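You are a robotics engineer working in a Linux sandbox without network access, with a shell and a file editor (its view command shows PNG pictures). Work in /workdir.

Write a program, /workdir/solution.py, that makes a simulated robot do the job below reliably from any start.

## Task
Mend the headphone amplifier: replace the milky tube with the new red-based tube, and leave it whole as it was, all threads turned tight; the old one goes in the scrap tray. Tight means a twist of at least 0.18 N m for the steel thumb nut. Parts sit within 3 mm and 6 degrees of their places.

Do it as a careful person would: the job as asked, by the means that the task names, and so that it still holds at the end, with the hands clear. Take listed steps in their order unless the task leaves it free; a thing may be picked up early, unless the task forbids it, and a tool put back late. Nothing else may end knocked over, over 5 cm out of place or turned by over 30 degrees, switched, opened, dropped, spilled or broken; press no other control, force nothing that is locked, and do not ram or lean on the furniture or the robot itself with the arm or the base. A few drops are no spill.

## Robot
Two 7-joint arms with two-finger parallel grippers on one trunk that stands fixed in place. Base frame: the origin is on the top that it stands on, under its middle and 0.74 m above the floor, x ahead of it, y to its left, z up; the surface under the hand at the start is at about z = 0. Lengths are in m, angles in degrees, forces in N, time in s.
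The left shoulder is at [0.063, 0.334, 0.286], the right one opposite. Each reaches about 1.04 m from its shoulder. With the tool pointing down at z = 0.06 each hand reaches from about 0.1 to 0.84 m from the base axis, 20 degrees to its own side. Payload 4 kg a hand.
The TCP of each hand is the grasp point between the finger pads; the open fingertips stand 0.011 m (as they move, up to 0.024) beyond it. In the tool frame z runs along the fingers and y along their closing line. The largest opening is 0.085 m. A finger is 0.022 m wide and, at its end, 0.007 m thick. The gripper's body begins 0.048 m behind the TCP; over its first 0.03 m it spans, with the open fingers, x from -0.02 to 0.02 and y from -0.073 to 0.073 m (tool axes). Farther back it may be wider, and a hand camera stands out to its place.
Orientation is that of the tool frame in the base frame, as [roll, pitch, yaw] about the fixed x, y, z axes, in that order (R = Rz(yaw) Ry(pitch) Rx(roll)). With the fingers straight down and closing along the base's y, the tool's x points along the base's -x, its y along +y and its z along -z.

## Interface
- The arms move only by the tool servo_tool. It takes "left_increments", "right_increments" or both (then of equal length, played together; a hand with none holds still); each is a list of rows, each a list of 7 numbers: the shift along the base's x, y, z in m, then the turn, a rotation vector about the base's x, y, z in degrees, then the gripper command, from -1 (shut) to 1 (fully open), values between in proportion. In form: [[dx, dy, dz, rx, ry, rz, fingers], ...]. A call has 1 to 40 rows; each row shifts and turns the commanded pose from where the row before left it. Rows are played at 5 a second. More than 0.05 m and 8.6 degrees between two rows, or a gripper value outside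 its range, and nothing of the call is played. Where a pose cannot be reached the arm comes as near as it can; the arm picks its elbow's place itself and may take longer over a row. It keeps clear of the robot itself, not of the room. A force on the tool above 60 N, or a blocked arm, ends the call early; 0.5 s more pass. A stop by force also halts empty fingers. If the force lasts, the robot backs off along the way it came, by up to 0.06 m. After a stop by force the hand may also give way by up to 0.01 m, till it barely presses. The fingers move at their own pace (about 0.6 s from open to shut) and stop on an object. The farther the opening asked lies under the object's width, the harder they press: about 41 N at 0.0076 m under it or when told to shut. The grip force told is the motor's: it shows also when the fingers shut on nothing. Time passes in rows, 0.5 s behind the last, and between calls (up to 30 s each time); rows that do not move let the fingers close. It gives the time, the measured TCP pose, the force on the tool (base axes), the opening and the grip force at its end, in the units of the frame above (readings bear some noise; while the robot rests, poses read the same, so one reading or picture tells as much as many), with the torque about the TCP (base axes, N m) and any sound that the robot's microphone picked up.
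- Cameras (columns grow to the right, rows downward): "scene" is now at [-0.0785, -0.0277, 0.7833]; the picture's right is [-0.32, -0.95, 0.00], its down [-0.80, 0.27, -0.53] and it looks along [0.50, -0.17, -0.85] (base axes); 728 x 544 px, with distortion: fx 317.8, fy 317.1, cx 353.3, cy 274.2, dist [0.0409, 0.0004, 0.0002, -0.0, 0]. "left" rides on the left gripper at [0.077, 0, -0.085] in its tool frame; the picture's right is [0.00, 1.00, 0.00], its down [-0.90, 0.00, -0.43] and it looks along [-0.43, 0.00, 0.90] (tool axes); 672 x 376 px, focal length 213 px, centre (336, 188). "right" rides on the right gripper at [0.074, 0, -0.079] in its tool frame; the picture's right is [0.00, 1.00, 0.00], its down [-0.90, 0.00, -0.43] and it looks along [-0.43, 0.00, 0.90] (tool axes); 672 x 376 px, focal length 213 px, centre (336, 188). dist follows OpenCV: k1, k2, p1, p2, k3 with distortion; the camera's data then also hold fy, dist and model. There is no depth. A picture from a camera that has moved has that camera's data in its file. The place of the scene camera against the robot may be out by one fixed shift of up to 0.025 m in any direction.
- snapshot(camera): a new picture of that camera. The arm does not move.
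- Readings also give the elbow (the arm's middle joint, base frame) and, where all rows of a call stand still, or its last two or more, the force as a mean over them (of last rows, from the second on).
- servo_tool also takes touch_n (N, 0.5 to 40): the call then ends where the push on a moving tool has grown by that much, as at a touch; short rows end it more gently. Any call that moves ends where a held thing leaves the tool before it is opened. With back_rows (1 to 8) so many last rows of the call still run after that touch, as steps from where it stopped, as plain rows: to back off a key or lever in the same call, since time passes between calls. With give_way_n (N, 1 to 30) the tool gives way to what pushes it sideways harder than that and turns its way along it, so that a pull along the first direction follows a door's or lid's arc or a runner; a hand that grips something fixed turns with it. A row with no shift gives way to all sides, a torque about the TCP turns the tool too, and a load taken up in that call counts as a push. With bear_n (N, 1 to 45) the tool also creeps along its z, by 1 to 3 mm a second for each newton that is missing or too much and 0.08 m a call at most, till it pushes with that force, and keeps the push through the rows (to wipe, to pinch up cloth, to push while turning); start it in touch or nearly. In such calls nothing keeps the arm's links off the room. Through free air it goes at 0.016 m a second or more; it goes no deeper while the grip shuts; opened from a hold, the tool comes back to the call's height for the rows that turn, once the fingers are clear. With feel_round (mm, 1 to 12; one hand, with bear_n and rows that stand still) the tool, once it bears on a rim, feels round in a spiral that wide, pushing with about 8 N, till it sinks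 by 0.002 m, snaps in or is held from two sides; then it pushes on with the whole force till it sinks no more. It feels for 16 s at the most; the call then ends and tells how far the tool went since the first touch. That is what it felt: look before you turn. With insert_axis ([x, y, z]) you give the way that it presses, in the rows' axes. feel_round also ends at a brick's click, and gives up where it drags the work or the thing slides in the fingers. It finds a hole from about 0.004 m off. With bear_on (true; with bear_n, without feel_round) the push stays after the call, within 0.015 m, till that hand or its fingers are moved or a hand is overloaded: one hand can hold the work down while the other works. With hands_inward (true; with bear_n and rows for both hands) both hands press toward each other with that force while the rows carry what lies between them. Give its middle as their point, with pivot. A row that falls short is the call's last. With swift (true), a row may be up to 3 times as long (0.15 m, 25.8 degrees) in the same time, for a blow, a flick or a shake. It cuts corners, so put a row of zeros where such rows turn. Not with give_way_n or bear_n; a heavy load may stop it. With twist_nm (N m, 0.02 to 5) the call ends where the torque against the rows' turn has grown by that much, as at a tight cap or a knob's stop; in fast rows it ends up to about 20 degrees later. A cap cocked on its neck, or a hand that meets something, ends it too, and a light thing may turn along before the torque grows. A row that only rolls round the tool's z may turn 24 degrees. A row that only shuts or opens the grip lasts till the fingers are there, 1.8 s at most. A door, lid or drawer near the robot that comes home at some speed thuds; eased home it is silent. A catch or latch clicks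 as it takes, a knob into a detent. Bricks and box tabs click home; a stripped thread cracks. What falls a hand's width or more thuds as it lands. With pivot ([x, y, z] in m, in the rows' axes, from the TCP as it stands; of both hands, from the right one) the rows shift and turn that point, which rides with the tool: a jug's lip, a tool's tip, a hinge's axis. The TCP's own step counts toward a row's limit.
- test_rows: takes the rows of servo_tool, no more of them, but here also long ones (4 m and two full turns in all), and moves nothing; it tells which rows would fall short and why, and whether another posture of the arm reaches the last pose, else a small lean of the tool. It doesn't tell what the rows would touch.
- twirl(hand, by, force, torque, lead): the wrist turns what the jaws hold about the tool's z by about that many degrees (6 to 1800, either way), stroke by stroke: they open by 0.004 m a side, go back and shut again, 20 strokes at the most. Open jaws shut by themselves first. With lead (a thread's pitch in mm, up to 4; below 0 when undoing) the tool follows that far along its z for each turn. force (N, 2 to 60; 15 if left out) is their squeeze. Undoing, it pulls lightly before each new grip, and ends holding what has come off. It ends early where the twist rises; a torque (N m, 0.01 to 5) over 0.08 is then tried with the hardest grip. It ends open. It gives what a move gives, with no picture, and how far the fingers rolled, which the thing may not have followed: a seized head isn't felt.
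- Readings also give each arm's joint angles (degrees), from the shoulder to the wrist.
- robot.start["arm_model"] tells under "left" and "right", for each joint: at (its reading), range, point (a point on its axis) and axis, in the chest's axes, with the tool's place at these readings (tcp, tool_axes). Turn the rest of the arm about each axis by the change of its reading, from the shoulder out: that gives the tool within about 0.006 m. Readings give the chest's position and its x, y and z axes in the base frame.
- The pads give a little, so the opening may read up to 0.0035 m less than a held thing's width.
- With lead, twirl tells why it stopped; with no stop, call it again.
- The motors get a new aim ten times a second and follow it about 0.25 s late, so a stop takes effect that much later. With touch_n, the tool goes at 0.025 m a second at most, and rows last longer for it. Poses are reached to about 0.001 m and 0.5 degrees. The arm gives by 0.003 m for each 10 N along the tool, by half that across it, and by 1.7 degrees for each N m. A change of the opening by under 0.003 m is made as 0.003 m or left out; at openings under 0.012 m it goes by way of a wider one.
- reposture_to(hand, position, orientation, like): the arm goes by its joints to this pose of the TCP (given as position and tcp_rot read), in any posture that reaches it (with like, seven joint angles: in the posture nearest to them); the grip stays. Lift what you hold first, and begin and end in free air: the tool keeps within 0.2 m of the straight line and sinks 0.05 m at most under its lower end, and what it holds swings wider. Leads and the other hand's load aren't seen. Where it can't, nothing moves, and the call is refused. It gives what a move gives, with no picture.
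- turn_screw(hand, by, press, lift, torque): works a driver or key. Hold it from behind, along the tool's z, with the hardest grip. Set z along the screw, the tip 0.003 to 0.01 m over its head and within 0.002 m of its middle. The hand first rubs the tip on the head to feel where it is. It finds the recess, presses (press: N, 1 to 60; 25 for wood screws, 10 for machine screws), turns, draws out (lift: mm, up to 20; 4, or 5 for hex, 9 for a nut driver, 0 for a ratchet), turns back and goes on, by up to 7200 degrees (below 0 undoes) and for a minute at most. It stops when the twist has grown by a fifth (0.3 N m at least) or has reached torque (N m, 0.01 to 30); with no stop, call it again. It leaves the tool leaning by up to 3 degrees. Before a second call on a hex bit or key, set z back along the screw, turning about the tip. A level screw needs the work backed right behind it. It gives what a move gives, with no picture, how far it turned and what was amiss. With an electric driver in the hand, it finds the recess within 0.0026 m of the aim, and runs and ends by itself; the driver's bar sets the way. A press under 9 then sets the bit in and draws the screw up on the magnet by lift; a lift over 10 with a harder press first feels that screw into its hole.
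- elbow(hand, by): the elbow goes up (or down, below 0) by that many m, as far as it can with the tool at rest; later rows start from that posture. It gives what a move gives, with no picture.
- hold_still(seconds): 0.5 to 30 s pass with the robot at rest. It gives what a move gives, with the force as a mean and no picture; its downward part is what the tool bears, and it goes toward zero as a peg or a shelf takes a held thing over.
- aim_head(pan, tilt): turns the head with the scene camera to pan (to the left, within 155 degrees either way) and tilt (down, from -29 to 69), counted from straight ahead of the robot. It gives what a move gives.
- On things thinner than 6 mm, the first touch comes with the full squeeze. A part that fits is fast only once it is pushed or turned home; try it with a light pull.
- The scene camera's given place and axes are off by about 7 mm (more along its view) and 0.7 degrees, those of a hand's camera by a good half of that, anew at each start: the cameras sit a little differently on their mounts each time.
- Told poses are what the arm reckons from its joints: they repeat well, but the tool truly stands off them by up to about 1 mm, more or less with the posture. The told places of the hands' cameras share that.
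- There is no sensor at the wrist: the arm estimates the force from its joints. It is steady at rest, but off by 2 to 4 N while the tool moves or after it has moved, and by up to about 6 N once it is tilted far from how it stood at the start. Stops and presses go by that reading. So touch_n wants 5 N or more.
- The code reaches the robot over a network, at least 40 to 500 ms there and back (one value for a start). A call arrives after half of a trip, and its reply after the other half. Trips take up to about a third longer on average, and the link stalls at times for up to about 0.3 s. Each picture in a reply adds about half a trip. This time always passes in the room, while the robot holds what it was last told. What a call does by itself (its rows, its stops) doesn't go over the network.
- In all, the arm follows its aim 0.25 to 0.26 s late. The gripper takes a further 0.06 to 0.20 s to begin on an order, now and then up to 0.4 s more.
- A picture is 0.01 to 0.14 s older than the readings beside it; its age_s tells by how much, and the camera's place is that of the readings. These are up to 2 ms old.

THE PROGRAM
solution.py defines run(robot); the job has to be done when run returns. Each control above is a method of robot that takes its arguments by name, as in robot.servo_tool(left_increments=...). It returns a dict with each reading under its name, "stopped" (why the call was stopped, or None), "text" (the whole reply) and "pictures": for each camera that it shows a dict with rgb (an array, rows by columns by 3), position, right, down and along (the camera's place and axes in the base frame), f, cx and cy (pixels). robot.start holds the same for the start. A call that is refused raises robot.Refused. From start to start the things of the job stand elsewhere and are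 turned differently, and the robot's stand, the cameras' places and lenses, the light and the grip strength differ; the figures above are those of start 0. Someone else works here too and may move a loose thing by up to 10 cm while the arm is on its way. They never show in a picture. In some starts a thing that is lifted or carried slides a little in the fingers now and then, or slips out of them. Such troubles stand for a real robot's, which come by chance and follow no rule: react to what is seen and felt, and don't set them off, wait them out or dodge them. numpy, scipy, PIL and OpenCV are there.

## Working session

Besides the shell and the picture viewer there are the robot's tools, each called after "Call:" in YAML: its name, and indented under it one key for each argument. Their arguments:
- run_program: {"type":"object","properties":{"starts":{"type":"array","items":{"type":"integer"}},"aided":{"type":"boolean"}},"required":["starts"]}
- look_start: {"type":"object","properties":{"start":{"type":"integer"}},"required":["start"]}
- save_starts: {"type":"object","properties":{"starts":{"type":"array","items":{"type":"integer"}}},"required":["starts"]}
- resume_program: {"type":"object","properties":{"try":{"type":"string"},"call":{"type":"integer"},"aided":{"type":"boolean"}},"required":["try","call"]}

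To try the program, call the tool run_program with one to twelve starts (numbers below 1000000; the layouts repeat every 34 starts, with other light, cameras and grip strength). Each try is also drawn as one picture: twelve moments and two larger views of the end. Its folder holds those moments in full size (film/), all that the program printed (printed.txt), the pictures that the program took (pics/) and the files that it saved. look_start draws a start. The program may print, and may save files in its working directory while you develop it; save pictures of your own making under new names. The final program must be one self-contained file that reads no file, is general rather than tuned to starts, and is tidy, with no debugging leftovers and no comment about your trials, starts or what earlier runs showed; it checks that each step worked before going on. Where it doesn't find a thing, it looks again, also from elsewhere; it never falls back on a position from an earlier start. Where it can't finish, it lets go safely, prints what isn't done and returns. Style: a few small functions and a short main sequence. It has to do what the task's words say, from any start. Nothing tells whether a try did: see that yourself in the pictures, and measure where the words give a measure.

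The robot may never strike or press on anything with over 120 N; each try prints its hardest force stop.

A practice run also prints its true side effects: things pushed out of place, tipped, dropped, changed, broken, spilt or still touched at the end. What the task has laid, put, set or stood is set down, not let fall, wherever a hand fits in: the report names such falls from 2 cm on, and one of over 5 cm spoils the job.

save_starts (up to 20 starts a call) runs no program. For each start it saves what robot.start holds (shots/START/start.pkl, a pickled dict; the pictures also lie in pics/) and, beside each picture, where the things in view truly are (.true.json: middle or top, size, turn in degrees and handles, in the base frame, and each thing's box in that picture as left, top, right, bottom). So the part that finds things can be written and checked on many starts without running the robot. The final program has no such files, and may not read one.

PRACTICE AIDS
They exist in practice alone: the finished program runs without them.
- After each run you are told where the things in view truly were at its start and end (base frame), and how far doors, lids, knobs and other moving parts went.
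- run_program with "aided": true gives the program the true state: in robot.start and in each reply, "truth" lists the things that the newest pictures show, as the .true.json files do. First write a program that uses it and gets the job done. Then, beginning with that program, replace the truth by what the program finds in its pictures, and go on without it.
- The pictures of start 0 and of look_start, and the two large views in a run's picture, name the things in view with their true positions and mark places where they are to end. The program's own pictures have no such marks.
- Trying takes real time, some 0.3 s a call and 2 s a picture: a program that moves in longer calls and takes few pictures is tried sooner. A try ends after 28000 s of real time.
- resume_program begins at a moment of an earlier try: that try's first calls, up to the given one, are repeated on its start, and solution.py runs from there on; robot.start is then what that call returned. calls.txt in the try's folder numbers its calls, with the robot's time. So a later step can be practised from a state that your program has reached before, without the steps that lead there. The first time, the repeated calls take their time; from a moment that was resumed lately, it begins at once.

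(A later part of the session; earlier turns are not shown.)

Call:
run_program:
  starts: [0,1,2,3,5,8,9,14,15,18,30,11]
  aided: true

```text
start 0: the program ran to its end; ended at 68 s after 36 calls; force stops 0; side effects: none; picture: runs/021_start0/film.png
truly, at the start (base frame, m): tube shield middle [0.366, -0.129, 0.097], turned 135.0 degrees; tube cage middle [0.366, -0.129, 0.105], turned 135.0 degrees; output tube middle [0.395, -0.159, 0.096], turned 135.0 degrees; output tube middle [0.336, -0.1, 0.096], turned 135.0 degrees; red-based tube middle [0.315, 0.068, 0.014], turned -23.0 degrees; steel thumb nut middle [0.416, -0.18, 0.158], turned 135.0 degrees; steel thumb nut middle [0.315, -0.078, 0.158], turned 135.0 degrees; scrap top [0.525, -0.278, 0.014], turned 135.0 degrees; headphone amplifier middle [0.343, -0.152, 0.085], turned 135.0 degrees; blue tape carton middle [0.279, -0.583, 0.009], turned 132.0 degrees; scrap tray middle [0.525, -0.278, 0.023], turned 135.0 degrees; red tape carton middle [0.389, -0.7, 0.009], turned 139.0 degrees; black project board middle [0.311, -0.184, 0.011], turned 135.0 degrees
truly, at the end (base frame, m): tube cage middle [0.366, -0.129, 0.105], turned 135.0 degrees; red-based tube middle [0.315, 0.068, 0.014], turned -23.0 degrees; steel thumb nut middle [0.416, -0.18, 0.158], turned 135.0 degrees; steel thumb nut middle [0.315, -0.078, 0.158], turned 135.0 degrees; scrap top [0.525, -0.278, 0.014], turned 135.0 degrees; headphone amplifier middle [0.343, -0.152, 0.085], turned 135.0 degrees; black project board middle [0.311, -0.184, 0.011], turned 135.0 degrees; scrap tray middle [0.525, -0.278, 0.023], turned 135.0 degrees; yellow band t-shirt middle [-0.098, 0.206, 0.035], its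 own corners (two of the hem, then the upper outer ends) [[-0.037, 0.259, 0.002], [-0.079, 0.189, 0.001], [-0.18, 0.263, 0.001], [-0.003, 0.197, 0.003]], the middle of its top edge [-0.2, 0.178, 0.002], 18% lying open
8.1 [-70.5   3.1  10.3  93.6  -0.7  83.5   1.1] [-79.7   3.2   0.   93.5   0.   83.3  -0.3] None []
16.2 [-68.3   3.1  12.3  93.6  -0.6  83.7   0.5] [-79.7   3.2   0.   93.5   0.   83.3  -0.3] None []
right
23.2 [-14.6  12.7 -56.8  99.8  11.   73.4 -11.2] [ 32.6   6.4   0.  101.1   0.   72.5   0.7] [0.3 0.6 0. ]
27.6 [   1.    15.   -38.7  110.4   11.1   58.4 -111.1] [ 32.6  11.2   0.  111.4  -0.   57.4 -99.3] [-0.2 -0.4 -0.6]
34.2 [-22.8  41.8 -90.2 109.9  43.2  75.2  52.5] [ 32.6  11.2   0.  111.4  -0.   57.4 100.7] [-0.2 -0.3 -0.4]
38.4 [-14.2  22.8 -61.6 111.2  23.3  59.5 -24.2] [ 32.6  12.    0.  112.5   0.   55.5   0.7] [-0.1 -0.4 -0.4]
tube [0.315 0.068 0.014]
41.3 [ 23.7  39.4 -57.8  88.2  34.3  71.6 -29.4] [57.3 27.1  0.  89.5 -0.  63.4  0. ] [ 0.3  0.3 -0.4]
45.3 [  35.3   31.5  -34.8   88.8   19.2   65.7 -106.7] [ 57.3  27.1   0.   89.5  -0.   63.4 -90. ] [-0.7  0.1 -0.6]
51.5 [ 17.7  51.5 -79.4  88.   50.4  82.7  48.1] [57.3 27.1  0.  89.5 -0.  63.4 90. ] [ 0.1 -0.7  0.2]
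55.9 [ 25.6  45.1 -53.7  95.2  40.6  61.1 -34.2] [57.3 33.   0.  96.3 -0.  50.7  0. ] [-0.7  0.  -0.3]
60.7 [  37.3   37.1  -31.4   95.6   23.1   53.7 -109.8] [ 57.3  33.    0.   96.3   0.   50.7 -90. ] [-0.5  0.1  0.1]
67.8 [ 18.7  57.2 -74.3  94.7  56.7  74.   43.6] [57.3 33.   0.  96.3 -0.  50.7 90. ] [-0.3 -0.6 -1. ]

start 1: the program ran to its end; ended at 53 s after 32 calls; force stops 0; side effects: none; picture: runs/021_start1/film.png
truly, at the start (base frame, m): tube shield middle [0.183, -0.1, 0.097], turned -90.0 degrees; tube cage middle [0.183, -0.1, 0.105], turned -90.0 degrees; red-based tube middle [0.197, -0.302, 0.024], turned 46.0 degrees; steel thumb nut middle [0.183, -0.028, 0.158], turned -90.0 degrees; steel thumb nut middle [0.183, -0.172, 0.158], turned -90.0 degrees; scrap top [0.175, 0.118, 0.014], turned -90.0 degrees; blue tape carton middle [0.565, 0.16, 0.009], turned -93.0 degrees; amp leaflet middle [0.539, -0.575, 0.133], turned -88.0 degrees; headphone amplifier middle [0.215, -0.1, 0.085], turned -90.0 degrees; black project board middle [0.26, -0.1, 0.011], turned -90.0 degrees
truly, at the end (base frame, m): tube cage middle [0.183, -0.1, 0.105], turned -90.0 degrees; output tube middle [0.183, -0.142, 0.096], turned -90.0 degrees; red-based tube middle [0.197, -0.302, 0.024], turned 46.0 degrees; steel thumb nut middle [0.183, -0.172, 0.158], turned -90.0 degrees; headphone amplifier middle [0.215, -0.1, 0.085], turned -90.0 degrees; black project board middle [0.26, -0.1, 0.011], turned -90.0 degrees; yellow band t-shirt middle [0.273, -0.665, 0.035], its own corners (two of the hem, then the upper outer ends) [[0.193, -0.659, 0.002], [0.272, -0.639, 0.001], [0.291, -0.763, 0.001], [0.213, -0.592, 0.003]],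 the middle of its top edge [0.366, -0.717, 0.002], 18% lying open; small brown tray middle [0.098, -0.768, 0.009], turned -90.0 degrees; amp leaflet middle [0.539, -0.575, 0.133], turned -88.0 degrees; scrap tray middle [0.175, 0.118, 0.023], turned -90.0 degrees
7.9 [-74.6   2.9   5.6  93.7  -0.3  83.3   0.2] [-79.7   3.2   0.   93.5   0.   83.4  -0.3] None []
16.4 [-68.6   2.9  12.1  93.7  -0.8  83.5   0.6] [-79.7   3.1   0.   93.5  -0.   83.4  -0.3] None []
left
23.7 [-67.4 -43.  -93.1  81.1 -43.2  94.6  43. ] [71.6 20.4  0.  82.6  0.  77.   2.4] [-0.3 -0.2 -0.5]
27.7 [ -74.3  -35.2 -119.5   91.1  -31.8   72.7  134.2] [ 71.6  24.1   0.   92.4   0.   63.5 102.4] [ 0.1  0.1 -0.6]
33.9 [ -69.   -42.3 -105.2   91.1  -41.6   79.1  -57.7] [ 71.6  24.1   0.   92.4   0.   63.5 -97.6] [-0.3 -0.1 -0.7]
37.9 [ -79.2  -32.2 -129.8   92.2  -26.1   68.2   29. ] [71.6 24.7  0.  93.4  0.  61.8  2.4] [-0.3 -0.1  0.1]
tube [ 0.197 -0.302  0.024]
40.4 [ -92.   -56.  -138.5   40.7  -33.3   91.2   15.4] [77.8 52.3  0.  41.9 -0.  85.8 -0. ] [-0.7  0.1  0.1]
no path
44.1 [ -88.6  -58.6 -124.5   41.4  -44.9   94.1  -70.7] [ 77.8  52.3   0.   41.9  -0.   85.8 -90. ] [-0.4  0.8 -0.5]
48.1 [ -90.   -59.3 -139.1   50.1  -34.6   80.2   18.3] [77.8 55.   0.  51.2 -0.  73.8 -0. ] [-0.3  0.   0.1]
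no path
52.7 [ -86.3  -62.5 -125.3   50.2  -46.9   84.3  -66.9] [ 77.8  55.    0.   51.2   0.   73.8 -90. ] [-0.1 -0.5  0.5]

start 2: the program ran to its end; ended at 66 s after 36 calls; force stops 0; side effects: none; picture: runs/021_start2/film.png
truly, at the start (base frame, m): tube shield middle [0.233, 0.25, 0.097], turned -90.0 degrees; tube cage middle [0.233, 0.25, 0.105], turned -90.0 degrees; red-based tube middle [0.139, -0.001, 0.014], turned -43.0 degrees; steel thumb nut middle [0.233, 0.322, 0.158], turned -90.0 degrees; steel thumb nut middle [0.233, 0.178, 0.158], turned -90.0 degrees; scrap top [0.225, 0.468, 0.014], turned -90.0 degrees; headphone amplifier middle [0.265, 0.25, 0.085], turned -90.0 degrees; black project board middle [0.31, 0.25, 0.011], turned -90.0 degrees; amp leaflet middle [0.582, -0.185, 0.133], turned -89.0 degrees; scrap tray middle [0.225, 0.468, 0.023], turned -90.0 degrees
truly, at the end (base frame, m): tube shield middle [0.233, 0.25, 0.097], turned -90.0 degrees; tube cage middle [0.233, 0.25, 0.105], turned -90.0 degrees; output tube middle [0.233, 0.208, 0.096], turned -90.0 degrees; red-based tube middle [0.139, -0.001, 0.014], turned -43.0 degrees; steel thumb nut middle [0.233, 0.322, 0.158], turned -90.0 degrees; steel thumb nut middle [0.233, 0.178, 0.158], turned -90.0 degrees; scrap top [0.225, 0.468, 0.014], turned -90.0 degrees; headphone amplifier middle [0.265, 0.25, 0.085], turned -90.0 degrees; black project board middle [0.31, 0.25, 0.011], turned -90.0 degrees; yellow band t-shirt middle [0.323, -0.315, 0.035], its own corners (two of the hem, then the upper outer ends) [[0.243, -0.309, 0.002], [0.322, -0.289, 0.001], [0.341, -0.413, 0.001], [0.263, -0.242, 0.003]], the middle of its top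 edge [0.416, -0.367, 0.002], 18% lying open; orange patch plug middle [0.1, 0.813, 0.006], turned 0.0 degrees; orange patch plug middle [0.14, 0.813, 0.006], turned 0.0 degrees; white patch plug middle [0.0, 0.813, 0.006], turned 0.0 degrees; scrap tray middle [0.225, 0.468, 0.023], turned -90.0 degrees; blue patch lead middle [0.05, 0.857, 0.003]; purple patch lead middle [0.19, 0.858, 0.003]
8.7 [-70.4   2.9  10.1  93.9  -0.5  83.2   0.4] [-79.7   3.2   0.   93.5  -0.   83.3  -0.3] None []
16.1 [-69.8   3.   10.9  93.7  -0.7  83.5   1. ] [-79.7   3.1   0.   93.5   0.   83.3  -0.3] None []
right
24.1 [ -92.   -54.7 -108.    39.2  -54.4  106.7   24.2] [71.6 45.1  0.  40.   0.  94.9  1.8] [-0.2 -0.4 -0.1]
28.2 [-86.3 -62.1 -98.7  51.7 -62.7 100.9 -68.2] [ 71.6  45.7   0.   53.6  -0.   80.8 -98.2] [-0.1 -0.2 -0.1]
34.7 [ -90.9  -53.5 -124.7   52.   -41.4   90.5  124.4] [ 71.6  45.7   0.   53.6  -0.   80.8 101.8] [ 0.3  0.2 -0.4]
38.6 [ -87.3  -58.5 -110.1   53.4  -53.5   94.5   29.4] [71.6 46.   0.  54.8  0.  79.2  1.8] [0.  0.1 0.2]
tube [ 0.139 -0.001  0.014]
41.3 [-48.8 -31.5 -96.2 112.5 -34.3  67.7  42.3] [ 76.5  11.    0.  113.8  -0.   55.2   0. ] [ 0.1  0.  -0.6]
45.0 [-48.3 -46.1 -80.9 112.2 -45.8  80.8 -33.4] [ 76.5  11.    0.  113.8   0.   55.2 -90. ] [ 0.5  0.2 -0.1]
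50.9 [ -64.4  -16.8 -126.5  112.8  -15.9   58.   111.4] [ 76.5  11.    0.  113.8  -0.   55.2  90. ] [ 0.6 -0.8 -0.4]
55.0 [ -59.8  -33.9 -113.   120.   -39.9   52.9   45.8] [ 76.5  19.3   0.  121.4  -0.   39.3   0. ] [ 0.1  0.1 -0.8]
59.5 [-54.5 -43.3 -99.3 119.8 -49.3  62.7 -33.7] [ 76.5  19.3   0.  121.4  -0.   39.3 -90. ] [0.3 0.  0.1]
66.2 [ -76.7  -23.8 -139.5  120.4  -22.6   43.5  117.9] [ 76.5  19.3   0.  121.4  -0.   39.3  90. ] [ 0.6  0.1 -0.7]

start 3: the program ran to its end; ended at 50 s after 27 calls; force stops 0; side effects: none; picture: runs/021_start3/film.png
truly, at the start (base frame, m): tube shield middle [0.183, -0.1, 0.097], turned -90.0 degrees; tube cage middle [0.183, -0.1, 0.105], turned -90.0 degrees; red-based tube middle [0.087, -0.117, 0.014], turned 140.0 degrees; steel thumb nut middle [0.183, -0.028, 0.158], turned -90.0 degrees; steel thumb nut middle [0.183, -0.172, 0.158], turned -90.0 degrees; scrap top [0.175, 0.118, 0.014], turned -90.0 degrees; amp leaflet middle [0.518, -0.476, 0.133], turned -92.0 degrees; blue tape carton middle [0.565, 0.16, 0.009], turned -93.0 degrees; red tape carton middle [0.57, 0.32, 0.009], turned -86.0 degrees; yellow band t-shirt middle [0.273, -0.665, 0.035], its own corners (two of the hem, then the upper outer ends) [[0.193, -0.659, 0.002], [0.272, -0.639, 0.001], [0.291, -0.763, 0.001], [0.213, -0.592, 0.003]], the middle of its top edge [0.366, -0.717, 0.002], 18% lying open; headphone amplifier middle [0.215, -0.1, 0.085], turned -90.0 degrees
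truly, at the end (base frame, m): tube cage middle [0.183, -0.1, 0.105], turned -90.0 degrees; red-based tube middle [0.087, -0.117, 0.014], turned 140.0 degrees; steel thumb nut middle [0.183, -0.028, 0.158], turned -90.0 degrees; steel thumb nut middle [0.183, -0.172, 0.158], turned -90.0 degrees; scrap top [0.175, 0.118, 0.014], turned -90.0 degrees; headphone amplifier middle [0.215, -0.1, 0.085], turned -90.0 degrees; black project board middle [0.26, -0.1, 0.011], turned -90.0 degrees; scrap tray middle [0.175, 0.118, 0.023], turned -90.0 degrees; yellow band t-shirt middle [0.273, -0.665, 0.035], its own corners (two of the hem, then the upper outer ends) [[0.193, -0.659, 0.002], [0.272, -0.639, 0.001], [0.291, -0.763, 0.001], [0.213, -0.592, 0.003]], the middle of its top edge [0.366, -0.717, 0.002], 18% lying open; small brown tray middle [0.098, -0.768, 0.009], turned -90.0 degrees
7.9 [-72.1   2.7   8.5  94.   -0.6  83.    0.7] [-79.7   3.1   0.   93.5  -0.   83.3  -0.3] None []
16.7 [-75.6   3.    4.6  93.7  -0.2  83.3   0.2] [-79.7   3.2   0.   93.5   0.   83.3  -0.3] None []
left
23.9 [-67.6 -42.5 -93.9  80.8 -42.4  94.3  42.4] [71.6 20.4  0.  82.6 -0.  77.   2.4] [-0.   0.3  0.4]
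28.2 [ -74.2  -34.9 -120.    91.3  -31.2   72.3  133.1] [ 71.6  24.1   0.   92.4  -0.   63.5 102.4] [-0.1  0.7 -0.8]
34.5 [ -69.   -42.8 -104.4   90.9  -42.2   79.9  -57.1] [ 71.6  24.1   0.   92.4   0.   63.5 -97.6] [0.2 0.3 0.3]
38.4 [ -78.5  -32.8 -128.3   92.   -27.    69.    29.8] [71.6 24.7  0.  93.4  0.  61.8  2.4] [-0.2  0.  -0.2]
tube [ 0.087 -0.117  0.014]
40.4 [ -65.   -30.8 -131.9   93.3  -24.2   67.2   25.2] [86.5 24.1  0.  94.5  0.  61.4 -0. ] [0.1 0.5 0.2]
44.0 [ -75.4  -26.3 -149.5   94.2  -14.4   63.1  106.3] [86.5 24.1  0.  94.5  0.  61.4 90. ] [-0.2  0.3  0.7]
50.0 [ -55.7  -39.2 -111.2   93.   -37.9   74.7  -52.9] [ 86.5  24.1   0.   94.5   0.   61.4 -90. ] [0.3 0.3 0.6]

start 5: the program ran to its end; ended at 58 s after 29 calls; force stops 0; side effects: none; picture: runs/021_start5/film.png
truly, at the start (base frame, m): tube shield middle [0.183, -0.1, 0.097], turned -90.0 degrees; tube cage middle [0.183, -0.1, 0.105], turned -90.0 degrees; output tube middle [0.183, -0.058, 0.096], turned -90.0 degrees; steel thumb nut middle [0.183, -0.028, 0.158], turned -90.0 degrees; steel thumb nut middle [0.183, -0.172, 0.158], turned -90.0 degrees; scrap top [0.175, 0.118, 0.014], turned -90.0 degrees; amp leaflet middle [0.538, -0.54, 0.133], turned -90.0 degrees; blue tape carton middle [0.565, 0.16, 0.009], turned -93.0 degrees; yellow band t-shirt middle [0.273, -0.665, 0.035], its own corners (two of the hem, then the upper outer ends) [[0.193, -0.659, 0.002], [0.272, -0.639, 0.001], [0.291, -0.763, 0.001], [0.213, -0.592, 0.003]], the middle of its top edge [0.366, -0.717, 0.002], 18% lying open; headphone amplifier middle [0.215, -0.1, 0.085], turned -90.0 degrees; black project board middle [0.26, -0.1, 0.011], turned -90.0 degrees
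truly, at the end (base frame, m): tube shield middle [0.183, -0.1, 0.097], turned -90.0 degrees; tube cage middle [0.183, -0.1, 0.105], turned -90.0 degrees; red-based tube middle [0.121, -0.508, 0.014], turned -116.0 degrees; steel thumb nut middle [0.183, -0.028, 0.158], turned -90.0 degrees; steel thumb nut middle [0.183, -0.172, 0.158], turned -90.0 degrees; scrap top [0.175, 0.118, 0.014], turned -90.0 degrees; yellow band t-shirt middle [0.273, -0.665, 0.035], its own corners (two of the hem, then the upper outer ends) [[0.193, -0.659, 0.002], [0.272, -0.639, 0.001], [0.291, -0.763, 0.001], [0.213, -0.592, 0.003]], the middle of its top edge [0.366, -0.717, 0.002], 18% lying open; small brown tray middle [0.098, -0.768, 0.009], turned -90.0 degrees; purple patch plug middle [0.12, 0.607, 0.006], turned 0.0 degrees; blue patch plug middle [-0.02, 0.607, 0.006], turned 0.0 degrees; blue patch lead middle [0.0, 0.507, 0.003]; orange patch plug middle [0.05, 0.463, 0.006], turned 0.0 degrees; orange cloth middle [0.31, 0.534, 0.018], its own corners [[0.297, 0.542, 0.001], [0.24, 0.448, 0.002], [0.333, 0.529, 0.003], [0.354, 0.663, -0.001]], 29% lying open; white patch lead middle [-0.07, 0.562, 0.003]; amp leaflet middle [0.538, -0.54, 0.133], turned -90.0 degrees; white patch plug middle [-0.05, 0.463, 0.006], turned 0.0 degrees
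7.9 [-74.5   3.    5.6  93.6  -0.1  83.4   0.1] [-79.7   3.2   0.   93.5   0.   83.3  -0.3] None []
16.9 [-76.3   3.    3.8  93.6  -0.1  83.3   0.3] [-79.7   3.1   0.   93.5   0.   83.3  -0.3] None []
left
24.6 [-67.6 -42.9 -93.6  80.9 -42.9  94.6  42.8] [71.6 20.4  0.  82.6 -0.  77.   2.4] [-0.4  0.1 -0.9]
28.8 [ -74.1  -35.1 -119.6   91.2  -31.5   72.6  133.6] [ 71.6  24.1   0.   92.4  -0.   63.5 102.4] [-0.5  0.6 -0.2]
35.2 [ -68.3  -42.9 -103.9   91.3  -42.3   79.4  -57. ] [ 71.6  24.1   0.   92.4   0.   63.5 -97.6] [-0.5  0.  -0.4]
39.2 [ -78.6  -32.7 -128.3   92.2  -27.3   68.7   29.9] [71.6 24.7  0.  93.5 -0.  61.8  2.4] [-0.2 -0.1 -0.4]
tube [ 0.121 -0.508  0.014]
no ik
no ik
no ik
no ik
no ik
no ik
45.6 [-135.7   43.2 -110.6   91.9   40.5  102.3  -51. ] [-79.7   3.2   0.   93.5   0.   83.3  -0.3] [-0.5  0.4 -0.7]
48.3 [-7.230e+01 -9.400e+00 -8.000e-01  1.346e+02 -1.000e-01  5.500e+01
  4.000e-01] [-71.1  -9.4   0.  134.6  -0.   54.7   0. ] [-0.1  1.1  0.2]
52.2 [-86.8  -9.2 -12.7 134.2  -2.4  54.9 -85.6] [-71.1  -9.4   0.  134.6  -0.   54.7 -90. ] [-0.7  0.1 -0.2]
58.2 [-58.  -10.   11.3 135.    2.4  54.8  86.5] [-71.1  -9.4   0.  134.6  -0.   54.7  90. ] [-0.6  0.3  0. ]
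no ik
no ik
no ik

start 8: the program ran to its end; ended at 62 s after 36 calls; force stops 0; side effects: none; picture: runs/021_start8/film.png
truly, at the start (base frame, m): tube shield middle [0.366, -0.129, 0.097], turned 135.0 degrees; tube cage middle [0.366, -0.129, 0.105], turned 135.0 degrees; output tube middle [0.395, -0.159, 0.096], turned 135.0 degrees; output tube middle [0.336, -0.1, 0.096], turned 135.0 degrees; red-based tube middle [0.3, 0.051, 0.018], turned -2.0 degrees; steel thumb nut middle [0.417, -0.18, 0.158], turned 135.0 degrees; steel thumb nut middle [0.315, -0.078, 0.158], turned 135.0 degrees; scrap top [0.525, -0.278, 0.014], turned 135.0 degrees; headphone amplifier middle [0.343, -0.152, 0.085], turned 135.0 degrees; scrap tray middle [0.525, -0.278, 0.023], turned 135.0 degrees; black project board middle [0.311, -0.184, 0.011], turned 135.0 degrees; blue tape carton middle [0.279, -0.583, 0.009], turned 132.0 degrees
truly, at the end (base frame, m): tube cage middle [0.366, -0.129, 0.105], turned 135.0 degrees; red-based tube middle [0.3, 0.051, 0.018], turned -2.0 degrees; steel thumb nut middle [0.417, -0.18, 0.158], turned 135.0 degrees; steel thumb nut middle [0.315, -0.078, 0.158], turned 135.0 degrees; scrap top [0.525, -0.278, 0.014], turned 135.0 degrees; headphone amplifier middle [0.343, -0.152, 0.085], turned 135.0 degrees; black project board middle [0.311, -0.184, 0.011], turned 135.0 degrees; scrap tray middle [0.525, -0.278, 0.023], turned 135.0 degrees; yellow band t-shirt middle [-0.098, 0.206, 0.035], its own corners (two of the hem, then the upper outer ends) [[-0.037, 0.259, 0.002], [-0.079, 0.189, 0.001], [-0.18, 0.263, 0.001], [-0.003, 0.197, 0.003]], the middle of its top edge [-0.2, 0.178, 0.002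], 18% lying open
7.8 [-70.6   2.8  10.2  93.8  -0.8  83.3   1.1] [-79.7   3.1   0.   93.5   0.   83.3  -0.3] None []
15.8 [-71.8   2.9   8.7  93.7  -0.5  83.4   0.4] [-79.7   3.2   0.   93.5  -0.   83.3  -0.3] None []
right
21.4 [-21.   16.7 -67.9  99.5  16.   74.8 -16.8] [ 32.6   6.4   0.  101.1   0.   72.5   0.7] [-0.   0.6 -0.6]
25.4 [  -3.7   16.3  -44.8  110.2   13.3   58.8 -113.5] [ 32.6  11.2   0.  111.4   0.   57.5 -99.3] [-0.3  0.2 -0.5]
31.5 [-21.3  47.8 -96.  109.8  48.3  81.3  46.3] [ 32.6  11.2   0.  111.4   0.   57.5 100.7] [-0.1 -0.1 -0.4]
35.2 [-17.6  27.2 -69.4 110.8  28.8  62.4 -30.5] [ 32.6  12.    0.  112.5  -0.   55.5   0.7] [ 0.3  0.1 -0.6]
tube [0.3   0.051 0.018]
37.5 [ 19.7  39.8 -64.6  92.6  37.4  72.  -33.2] [57.8 24.4  0.  94.  -0.  61.6  0. ] [-0.2  0.1 -0.3]
41.0 [  31.3   30.2  -40.2   93.1   21.1   64.5 -108.9] [ 57.8  24.4   0.   94.    0.   61.6 -90. ] [-0.1  0.3 -0.9]
46.7 [ 15.6  52.8 -84.7  92.6  53.   84.2  43.6] [57.8 24.4  0.  94.  -0.  61.6 90. ] [ 0.2  0.1 -0.4]
50.5 [ 22.3  45.7 -59.4  99.3  44.3  61.9 -38.7] [ 57.8  30.7   0.  100.8   0.   48.5   0. ] [-0.3  0.  -0.7]
54.8 [  33.3   36.6  -37.4   99.7   26.8   53.1 -113.9] [ 57.8  30.7   0.  100.8  -0.   48.5 -90. ] [-0.5  0.2 -0.6]
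61.5 [ 16.7  59.1 -79.6  99.2  60.2  76.3  38.6] [ 57.8  30.7   0.  100.8   0.   48.5  90. ] [ 0.1  0.3 -0.7]

start 9: the program ran to its end; ended at 65 s after 28 calls; force stops 0; side effects: none; picture: runs/021_start9/film.png
truly, at the start (base frame, m): tube shield middle [0.183, -0.1, 0.097], turned -90.0 degrees; tube cage middle [0.183, -0.1, 0.105], turned -90.0 degrees; red-based tube middle [0.122, -0.243, 0.021], turned 140.0 degrees; steel thumb nut middle [0.183, -0.028, 0.158], turned -90.0 degrees; steel thumb nut middle [0.183, -0.172, 0.158], turned -90.0 degrees; scrap top [0.175, 0.118, 0.014], turned -90.0 degrees; headphone amplifier middle [0.215, -0.1, 0.085], turned -90.0 degrees; blue tape carton middle [0.565, 0.16, 0.009], turned -93.0 degrees; amp leaflet middle [0.534, -0.557, 0.133], turned -93.0 degrees; black project board middle [0.26, -0.1, 0.011], turned -90.0 degrees
truly, at the end (base frame, m): tube shield middle [0.183, -0.1, 0.097], turned -90.0 degrees; tube cage middle [0.183, -0.1, 0.105], turned -90.0 degrees; red-based tube middle [0.122, -0.243, 0.021], turned 140.0 degrees; steel thumb nut middle [0.183, -0.028, 0.158], turned -90.0 degrees; steel thumb nut middle [0.183, -0.172, 0.158], turned -90.0 degrees; scrap top [0.175, 0.118, 0.014], turned -90.0 degrees; headphone amplifier middle [0.215, -0.1, 0.085], turned -90.0 degrees; black project board middle [0.26, -0.1, 0.011], turned -90.0 degrees; blue patch plug middle [-0.02, 0.607, 0.006], turned 0.0 degrees; blue patch lead middle [0.0, 0.507, 0.003]; orange patch plug middle [0.05, 0.463, 0.006], turned 0.0 degrees; orange cloth middle [0.31, 0.534, 0.018], its own corners [[0.297, 0.542, 0.001], [0.24, 0.448, 0.002], [0.333, 0.529, 0.003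], [0.354, 0.663, -0.001]], 29% lying open; scrap tray middle [0.175, 0.118, 0.023], turned -90.0 degrees; white patch lead middle [-0.07, 0.562, 0.003]; white patch plug middle [-0.05, 0.463, 0.006], turned 0.0 degrees
7.8 [-72.8   3.    7.6  93.7  -0.4  83.3   0.6] [-79.7   3.2   0.   93.5   0.   83.3  -0.3] None []
16.6 [-72.6   3.    7.8  93.7  -0.4  83.4   0.3] [-79.7   3.1   0.   93.5   0.   83.3  -0.3] None []
left
26.3 [-67.4 -42.8 -93.6  81.  -42.7  94.2  42.4] [71.6 20.4  0.  82.6 -0.  77.   2.4] [-0.3 -0.4 -0.4]
31.9 [ -74.3  -35.  -119.9   91.1  -31.5   72.4  133.4] [ 71.6  24.1   0.   92.4  -0.   63.5 102.4] [ 0.1 -0.1 -0.2]
39.4 [ -68.4  -43.1 -103.5   91.1  -42.7   79.9  -56.8] [ 71.6  24.1   0.   92.4   0.   63.5 -97.6] [-0.2  0.   0.3]
44.5 [ -78.2  -32.8 -127.8   92.2  -27.4   68.7   29.9] [71.6 24.7  0.  93.5 -0.  61.8  2.4] [ 0.1 -0.3 -0.3]
tube [ 0.122 -0.243  0.021]
no path
no path
no path
53.3 [-135.6   42.9 -110.8   92.1   40.6  102.5  -51.5] [-79.7   3.2   0.   93.5   0.   83.3  -0.3] [-0.5 -0.7  0.3]
63.0 [-119.3   23.4 -169.5  142.4    4.9   60.7    1.4] [ 54.6 -23.6   0.  142.5   0.   61.1   0. ] [-0.2  1.  -0.2]
no path
no path

start 14: the program ran to its end; ended at 56 s after 28 calls; force stops 0; side effects: none; picture: runs/021_start14/film.png
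truly, at the start (base frame, m): tube shield middle [0.183, -0.1, 0.097], turned -90.0 degrees; tube cage middle [0.183, -0.1, 0.105], turned -90.0 degrees; output tube middle [0.183, -0.058, 0.096], turned -90.0 degrees; red-based tube middle [0.072, -0.226, 0.014], turned -111.0 degrees; steel thumb nut middle [0.183, -0.028, 0.158], turned -90.0 degrees; steel thumb nut middle [0.183, -0.172, 0.158], turned -90.0 degrees; scrap top [0.175, 0.118, 0.014], turned -90.0 degrees; headphone amplifier middle [0.215, -0.1, 0.085], turned -90.0 degrees; blue tape carton middle [0.565, 0.16, 0.009], turned -93.0 degrees; black project board middle [0.26, -0.1, 0.011], turned -90.0 degrees; amp leaflet middle [0.532, -0.565, 0.133], turned -91.0 degrees
truly, at the end (base frame, m): tube shield middle [0.183, -0.1, 0.097], turned -90.0 degrees; tube cage middle [0.183, -0.1, 0.105], turned -90.0 degrees; output tube middle [0.183, -0.142, 0.096], turned -90.0 degrees; red-based tube middle [0.072, -0.226, 0.014], turned -111.0 degrees; steel thumb nut middle [0.183, -0.028, 0.158], turned -90.0 degrees; steel thumb nut middle [0.183, -0.172, 0.158], turned -90.0 degrees; scrap top [0.175, 0.118, 0.014], turned -90.0 degrees; headphone amplifier middle [0.215, -0.1, 0.085], turned -90.0 degrees; black project board middle [0.26, -0.1, 0.011], turned -90.0 degrees; blue patch plug middle [0.02, 0.607, 0.006], turned 0.0 degrees; blue patch plug middle [-0.02, 0.607, 0.006], turned 0.0 degrees; blue patch lead middle [0.0, 0.507, 0.003]; scrap tray middle [0.175, 0.118, 0.023], turned -90.0 degrees; orange patch plug middle [0.05, 0.463, 0.006], turned 0.0 degrees; orange cloth middle [0.31, 0.534, 0.018], its own corners [[0.297, 0.542, 0.001], [0.24, 0.448, 0.002], [0.333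, 0.529, 0.003], [0.354, 0.663, -0.001]], 29% lying open; white patch lead middle [-0.07, 0.562, 0.003]
8.1 [-67.9   2.7  13.   94.   -0.8  83.2   1.1] [-79.7   3.2   0.   93.5  -0.   83.3  -0.3] None []
17.2 [-72.1   2.9   8.1  93.9  -0.2  83.2   0.3] [-79.7   3.1   0.   93.5  -0.   83.3  -0.3] None []
left
24.7 [-68.  -40.6 -97.3  81.  -39.9  92.3  40.3] [71.6 20.4  0.  82.6  0.  77.   2.4] [ 0.2  1.  -0.4]
28.8 [ -75.7  -33.7 -123.    91.4  -29.3   71.1  132. ] [ 71.6  24.1   0.   92.5   0.   63.5 102.4] [ 1.1  0.5 -0.7]
35.1 [ -69.2  -42.3 -105.3   90.8  -41.4   79.4  -57.9] [ 71.6  24.1   0.   92.5   0.   63.5 -97.6] [-0.   0.5  0.1]
39.1 [ -78.9  -32.5 -129.5   92.   -25.9   68.3   28.6] [71.6 24.7  0.  93.5  0.  61.8  2.4] [ 0.4  0.1 -0.6]
tube [ 0.072 -0.226  0.014]
no path
no path
no path
45.6 [-135.8   42.  -109.4   91.7   39.8  101.8  -50.4] [-79.7   3.2   0.   93.5  -0.   83.3  -0.3] [-0.2  0.  -0.3]
55.5 [ -99.3   23.9 -173.6  142.4    2.5   61.6    7.3] [ 83.4 -24.    0.  142.6   0.   61.3   0. ] [-0.7  0.5  0.9]
no path
no path

start 15: the program ran to its end; ended at 65 s after 36 calls; force stops 0; side effects: none; picture: runs/021_start15/film.png
truly, at the start (base frame, m): tube shield middle [0.233, 0.25, 0.097], turned -90.0 degrees; tube cage middle [0.233, 0.25, 0.105], turned -90.0 degrees; red-based tube middle [0.205, 0.041, 0.024], turned 134.0 degrees; steel thumb nut middle [0.233, 0.322, 0.158], turned -90.0 degrees; steel thumb nut middle [0.233, 0.178, 0.158], turned -90.0 degrees; scrap top [0.225, 0.468, 0.014], turned -90.0 degrees; amp leaflet middle [0.566, -0.043, 0.133], turned -90.0 degrees; headphone amplifier middle [0.265, 0.25, 0.085], turned -90.0 degrees; black project board middle [0.31, 0.25, 0.011],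 turned -90.0 degrees; scrap tray middle [0.225, 0.468, 0.023], turned -90.0 degrees
truly, at the end (base frame, m): tube shield middle [0.233, 0.25, 0.097], turned -90.0 degrees; tube cage middle [0.233, 0.25, 0.105], turned -90.0 degrees; output tube middle [0.233, 0.208, 0.096], turned -90.0 degrees; red-based tube middle [0.205, 0.041, 0.024], turned 134.0 degrees; steel thumb nut middle [0.233, 0.322, 0.158], turned -90.0 degrees; steel thumb nut middle [0.233, 0.178, 0.158], turned -90.0 degrees; scrap top [0.225, 0.468, 0.014], turned -90.0 degrees; headphone amplifier middle [0.265, 0.25, 0.085], turned -90.0 degrees; black project board middle [0.31, 0.25, 0.011], turned -90.0 degrees; amp leaflet middle [0.566, -0.043, 0.133], turned -90.0 degrees; orange patch plug middle [0.1, 0.813, 0.006], turned 0.0 degrees; orange patch plug middle [0.14, 0.813, 0.006], turned 0.0 degrees; yellow band t-shirt middle [0.323, -0.315, 0.035], its own corners (two of the hem, then the upper outer ends) [[0.243, -0.309, 0.002], [0.322, -0.289, 0.001], [0.341, -0.413, 0.001], [0.263, -0.242, 0.003]], the middle of its top edge [0.416, -0.367, 0.002], 18% lying open; white patch plug middle [0.0, 0.813, 0.006], turned 0.0 degrees; scrap tray middle [0.225, 0.468, 0.023], turned -90.0 degrees; blue patch lead middle [0.05, 0.857, 0.003]
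8.8 [-74.2   2.9   6.3  93.8  -0.4  83.2   0.4] [-79.7   3.1   0.   93.5   0.   83.4  -0.3] None []
16.1 [-76.1   3.1   3.9  93.5   0.   83.5  -0.2] [-79.7   3.2   0.   93.5   0.   83.4  -0.3] None []
right
24.0 [ -92.3  -55.  -107.7   38.5  -54.9  107.2   24.1] [71.6 45.1  0.  40.1  0.  94.8  1.8] [0.  0.1 0.2]
28.0 [-85.8 -62.6 -96.8  52.3 -64.1 101.1 -67.3] [ 71.6  45.6   0.   53.6   0.   80.8 -98.2] [0.4 0.3 0.4]
34.2 [ -91.   -53.5 -124.7   51.9  -41.4   90.6  124.9] [ 71.6  45.6   0.   53.6  -0.   80.8 101.8] [0.2 0.3 0.3]
38.1 [ -87.2  -59.  -108.8   53.4  -54.7   95.1   30.5] [71.6 45.9  0.  54.9  0.  79.2  1.8] [ 0.2 -0.1 -0.3]
tube [0.205 0.041 0.024]
40.5 [ -65.1  -38.1 -101.   102.4  -39.3   73.4   43. ] [ 68.7  18.2   0.  103.7   0.   58.1  -0. ] [ 0.1 -0.3  0.5]
44.1 [-63.9 -41.9 -96.  102.3 -42.9  76.7 -43.4] [ 68.7  18.2   0.  103.7  -0.   58.1 -90. ] [0.2 0.1 0. ]
49.9 [ -85.5  -22.3 -140.2  102.6  -16.    61.   110.2] [ 68.7  18.2   0.  103.7  -0.   58.1  90. ] [ 0.7  0.3 -0.5]
53.9 [ -77.8  -35.1 -125.6  109.5  -35.5   54.1   38.3] [ 68.7  25.3   0.  110.7   0.   43.9   0. ] [ 1.1  0.  -0.2]
58.4 [ -70.1  -43.  -109.9  109.5  -46.5   62.4  -41.5] [ 68.7  25.3   0.  110.7   0.   43.9 -90. ] [ 0.3 -0.3  0. ]
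65.0 [ -93.2  -28.  -150.1  109.9  -18.5   47.   112. ] [ 68.7  25.3   0.  110.7  -0.   43.9  90. ] [0.5 0.1 0. ]

start 18: the program ran to its end; ended at 56 s after 29 calls; force stops 0; side effects: none; picture: runs/021_start18/film.png
truly, at the start (base frame, m): tube shield middle [0.183, -0.1, 0.097], turned -90.0 degrees; tube cage middle [0.183, -0.1, 0.105], turned -90.0 degrees; output tube middle [0.183, -0.058, 0.096], turned -90.0 degrees; output tube middle [0.183, -0.142, 0.096], turned -90.0 degrees; red-based tube middle [0.129, -0.488, 0.014], turned -117.0 degrees; steel thumb nut middle [0.183, -0.028, 0.158], turned -90.0 degrees; steel thumb nut middle [0.183, -0.172, 0.158], turned -90.0 degrees; scrap top [0.175, 0.118, 0.014], turned -90.0 degrees; blue tape carton middle [0.565, 0.16, 0.009], turned -93.0 degrees; headphone amplifier middle [0.215, -0.1, 0.085], turned -90.0 degrees; black project board middle [0.26, -0.1, 0.011], turned -90.0 degrees; amp leaflet middle [0.519, -0.566, 0.133], turned -91.0 degrees
truly, at the end (base frame, m): tube shield middle [0.183, -0.1, 0.097], turned -90.0 degrees; tube cage middle [0.183, -0.1, 0.105], turned -90.0 degrees; output tube middle [0.183, -0.058, 0.096], turned -90.0 degrees; output tube middle [0.183, -0.142, 0.096], turned -90.0 degrees; red-based tube middle [0.129, -0.488, 0.014], turned -117.0 degrees; steel thumb nut middle [0.183, -0.028, 0.158], turned -90.0 degrees; steel thumb nut middle [0.183, -0.172, 0.158], turned -90.0 degrees; scrap top [0.175, 0.118, 0.014], turned -90.0 degrees; yellow band t-shirt middle [0.273, -0.665, 0.035], its own corners (two of the hem, then the upper outer ends) [[0.193, -0.659, 0.002], [0.272, -0.639, 0.001], [0.291, -0.763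, 0.001], [0.213, -0.592, 0.003]], the middle of its top edge [0.366, -0.717, 0.002], 18% lying open; small brown tray middle [0.098, -0.768, 0.009], turned -90.0 degrees; blue patch plug middle [0.02, 0.607, 0.006], turned 0.0 degrees; blue patch plug middle [-0.02, 0.607, 0.006], turned 0.0 degrees; blue patch lead middle [0.0, 0.507, 0.003]; amp leaflet middle [0.519, -0.566, 0.133], turned -91.0 degrees; orange patch plug middle [0.05, 0.463, 0.006], turned 0.0 degrees; orange cloth middle [0.31, 0.534, 0.018], its own corners [[0.297, 0.542, 0.001], [0.24, 0.448, 0.002], [0.333, 0.529, 0.003], [0.354, 0.663, -0.001]], 29% lying open
7.4 [-72.1   3.1   8.3  93.6  -0.4  83.5   0.5] [-79.7   3.2   0.   93.5   0.   83.4  -0.3] None []
15.8 [-72.5   3.    8.   93.6  -0.4  83.5   0.6] [-79.7   3.1   0.   93.5  -0.   83.4  -0.3] None []
left
22.9 [-67.3 -42.8 -93.4  81.1 -42.8  94.2  42.6] [71.6 20.4  0.  82.6 -0.  77.   2.4] [-0.4 -0.1 -0.2]
27.1 [ -74.4  -35.  -119.8   91.1  -31.7   72.7  133.8] [ 71.6  24.1   0.   92.4  -0.   63.5 102.4] [ 0.  -0.4  0.1]
33.5 [ -68.3  -43.3 -103.4   91.   -42.6   80.   -57.1] [ 71.6  24.1   0.   92.4   0.   63.5 -97.6] [-0.2 -0.2 -0.3]
37.4 [ -78.1  -32.9 -127.6   92.1  -27.5   68.8   30.3] [71.6 24.7  0.  93.5  0.  61.8  2.4] [ 0.7 -0.3 -0. ]
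tube [ 0.129 -0.488  0.014]
no ik
no ik
no ik
no ik
no ik
no ik
43.5 [-135.3   43.5 -111.2   91.9   40.9  103.   -51.8] [-79.7   3.2   0.   93.5   0.   83.4  -0.3] [-0.5 -0.5  0.2]
46.2 [-72.4 -11.5  -4.6 136.2  -1.1  55.6   2.2] [-66.4 -11.9   0.  136.4  -0.   55.5  -0. ] [ 0.4  0.7 -0.6]
49.8 [-90.1 -12.3 -18.3 135.9  -4.6  55.9 -81.8] [-66.4 -11.9   0.  136.4  -0.   55.5 -90. ] [-0.   1.   0.1]
55.7 [-53.8 -12.4  10.2 136.7   2.6  55.5  86. ] [-66.4 -11.9   0.  136.4  -0.   55.5  90. ] [ 0.1  0.6 -0.3]
no ik
no ik
no ik

start 30: the program ran to its end; ended at 47 s after 28 calls; force stops 0; side effects: none; picture: runs/021_start30/film.png
truly, at the start (base frame, m): tube shield middle [0.183, -0.1, 0.097], turned -90.0 degrees; tube cage middle [0.183, -0.1, 0.105], turned -90.0 degrees; red-based tube middle [0.084, -0.238, 0.014], turned 25.0 degrees; steel thumb nut middle [0.183, -0.028, 0.158], turned -90.0 degrees; steel thumb nut middle [0.183, -0.172, 0.158], turned -90.0 degrees; scrap top [0.175, 0.118, 0.014], turned -90.0 degrees; amp leaflet middle [0.542, -0.488, 0.133], turned -88.0 degrees; blue tape carton middle [0.565, 0.16, 0.009], turned -93.0 degrees; headphone amplifier middle [0.215, -0.1, 0.085], turned -90.0 degrees; yellow band t-shirt middle [0.273, -0.665, 0.035], its own corners (two of the hem, then the upper outer ends) [[0.193, -0.659, 0.002], [0.272, -0.639, 0.001], [0.291, -0.763, 0.001], [0.213, -0.592, 0.003]], the middle of its top edge [0.366, -0.717, 0.002], 18% lying open; black project board middle [0.26, -0.1, 0.011], turned -90.0 degrees
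truly, at the end (base frame, m): tube shield middle [0.183, -0.1, 0.097], turned -90.0 degrees; tube cage middle [0.183, -0.1, 0.105], turned -90.0 degrees; red-based tube middle [0.084, -0.238, 0.014], turned 25.0 degrees; steel thumb nut middle [0.183, -0.028, 0.158], turned -90.0 degrees; steel thumb nut middle [0.183, -0.172, 0.158], turned -90.0 degrees; scrap top [0.175, 0.118, 0.014], turned -90.0 degrees; yellow band t-shirt middle [0.273, -0.665, 0.035], its own corners (two of the hem, then the upper outer ends) [[0.193, -0.659, 0.002], [0.272, -0.639, 0.001], [0.291, -0.763, 0.001], [0.213, -0.592, 0.003]], the middle of its top edge [0.366, -0.717, 0.002], 18% lying open; blue patch plug middle [0.02, 0.607, 0.006], turned 0.0 degrees; small brown tray middle [0.098, -0.768, 0.009], turned -90.0 degrees; blue patch plug middle [-0.02, 0.607, 0.006], turned 0.0 degrees; blue patch lead middle [0.0, 0.507, 0.003]; orange patch plug middle [0.05, 0.463, 0.006], turned 0.0 degrees; orange cloth middle [0.31, 0.534, 0.018], its own corners [[0.297, 0.542, 0.001], [0.24, 0.448, 0.002], [0.333, 0.529, 0.003], [0.354, 0.663, -0.001]], 29% lying open; white patch lead middle [-0.07, 0.562, 0.003]; white patch plug middle [-0.05, 0.463, 0.006], turned 0.0 degrees
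7.9 [-72.3   3.1   8.3  93.5  -0.6  83.6   0.8] [-79.7   3.2   0.   93.5   0.   83.3  -0.3] None []
16.2 [-71.5   2.9   9.   93.9  -0.6  83.3   0.4] [-79.7   3.2   0.   93.5   0.   83.3  -0.3] None []
left
23.5 [-67.3 -42.9 -93.2  81.2 -42.9  94.2  42.8] [71.6 20.4  0.  82.6  0.  77.   2.4] [ 0.2  0.2 -0.7]
27.7 [ -74.4  -35.1 -119.7   91.3  -31.8   72.5  134.2] [ 71.6  24.1   0.   92.4   0.   63.5 102.4] [ 0.5  0.3 -1. ]
34.0 [ -68.5  -43.3 -103.5   91.   -42.5   80.   -57.1] [ 71.6  24.1   0.   92.4   0.   63.5 -97.6] [ 0.2  0.  -0.5]
38.0 [ -78.3  -32.9 -128.    92.2  -27.2   68.6   29.8] [71.6 24.7  0.  93.5  0.  61.8  2.4] [ 0.8 -0.4 -0.6]
tube [ 0.084 -0.238  0.014]
no path
no path
no path
44.7 [-135.5   42.8 -110.8   92.2   40.8  102.3  -51.7] [-79.7   3.2   0.   93.5   0.   83.3  -0.3] [ 0.3 -0.2 -0.2]
no path
no path
no path
46.4 [-71.6   3.    9.1  93.6  -0.6  83.4   1.1] [-79.7   3.2   0.   93.5   0.   83.3  -0.3] [-0.6 -0.5 -0.1]

start 11: the program ran to its end; ended at 63 s after 29 calls; force stops 0; side effects: none; picture: runs/021_start11/film.png
truly, at the start (base frame, m): tube shield middle [0.183, -0.1, 0.097], turned -90.0 degrees; tube cage middle [0.183, -0.1, 0.105], turned -90.0 degrees; output tube middle [0.183, -0.058, 0.096], turned -90.0 degrees; red-based tube middle [0.216, -0.37, 0.024], turned -70.0 degrees; steel thumb nut middle [0.183, -0.028, 0.158], turned -90.0 degrees; steel thumb nut middle [0.183, -0.172, 0.158], turned -90.0 degrees; scrap top [0.175, 0.118, 0.014], turned -90.0 degrees; blue tape carton middle [0.565, 0.16, 0.009], turned -93.0 degrees; amp leaflet middle [0.53, -0.491, 0.133], turned -92.0 degrees; headphone amplifier middle [0.215, -0.1, 0.085], turned -90.0 degrees; red tape carton middle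 [0.57, 0.32, 0.009], turned -86.0 degrees
truly, at the end (base frame, m): tube shield middle [0.183, -0.1, 0.097], turned -90.0 degrees; tube cage middle [0.183, -0.1, 0.105], turned -90.0 degrees; output tube middle [0.183, -0.058, 0.096], turned -90.0 degrees; red-based tube middle [0.216, -0.37, 0.024], turned -70.0 degrees; steel thumb nut middle [0.183, -0.028, 0.158], turned -90.0 degrees; steel thumb nut middle [0.183, -0.172, 0.158], turned -90.0 degrees; scrap top [0.175, 0.118, 0.014], turned -90.0 degrees; headphone amplifier middle [0.215, -0.1, 0.085], turned -90.0 degrees; black project board middle [0.26, -0.1, 0.011], turned -90.0 degrees; yellow band t-shirt middle [0.273, -0.665, 0.035], its own corners (two of the hem, then the upper outer ends) [[0.193, -0.659, 0.002], [0.272, -0.639, 0.001], [0.291, -0.763, 0.001], [0.213, -0.592, 0.003]], the middle of its top edge [0.366, -0.717, 0.002], 18% lying open; amp leaflet middle [0.53, -0.491, 0.133], turned -92.0 degrees; blue patch plug middle [0.02, 0.607, 0.006], turned 0.0 degrees; blue patch plug middle [-0.02, 0.607, 0.006], turned 0.0 degrees; blue patch lead middle [0.0, 0.507, 0.003]; orange patch plug middle [0.05, 0.463, 0.006], turned 0.0 degrees; orange cloth middle [0.31, 0.534, 0.018], its own corners [[0.297, 0.542, 0.001], [0.24, 0.448, 0.002], [0.333, 0.529, 0.003], [0.354, 0.663, -0.001]], 29% lying open
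8.1 [-69.7   3.   11.1  93.7  -0.7  83.5   0.8] [-79.7   3.1   0.   93.5   0.   83.3  -0.3] None []
16.6 [-73.7   3.    6.6  93.7  -0.3  83.4   0.5] [-79.7   3.2   0.   93.5   0.   83.3  -0.3] None []
left
25.1 [-67.6 -42.2 -94.6  80.9 -41.9  93.8  42.3] [71.6 20.4  0.  82.6  0.  77.   2.4] [ 0.7  0.2 -0.5]
29.9 [ -74.5  -34.5 -120.5   91.4  -30.9   71.9  133.5] [ 71.6  24.1   0.   92.4   0.   63.5 102.4] [0.4 0.3 0.2]
36.8 [ -68.8  -42.7 -104.6   90.9  -41.6   79.5  -57.5] [ 71.6  24.1   0.   92.4   0.   63.5 -97.6] [0.6 0.3 0.1]
41.2 [ -78.9  -32.1 -129.5   92.4  -26.1   68.    29.1] [71.6 24.7  0.  93.4 -0.  61.8  2.4] [ 0.2 -0.1  0.3]
tube [ 0.216 -0.37   0.024]
no ik
no ik
no ik
no ik
no ik
no ik
48.0 [-135.9   42.4 -110.5   92.3   40.5  101.8  -50.8] [-79.7   3.1   0.   93.5   0.   83.3  -0.3] [ 0.2 -0.4 -0.4]
51.8 [-56.9 -16.2 -30.6 136.7  -9.5  57.6  17.9] [-14.4 -13.8   0.  137.6  -0.   56.2   0. ] [ 0.  -0.1  0.3]
56.1 [-88.7 -25.2 -47.1 136.3 -20.2  62.9 -50.5] [-14.4 -13.8   0.  137.6   0.   56.2 -90. ] [ 0.1 -0.1  0.1]
62.6 [-32.4 -13.9 -12.8 137.1  -4.   56.5  97.7] [-14.4 -13.8   0.  137.6   0.   56.2  90. ] [-0.1 -0.3  0.3]
no ik
no ik
no ik
```

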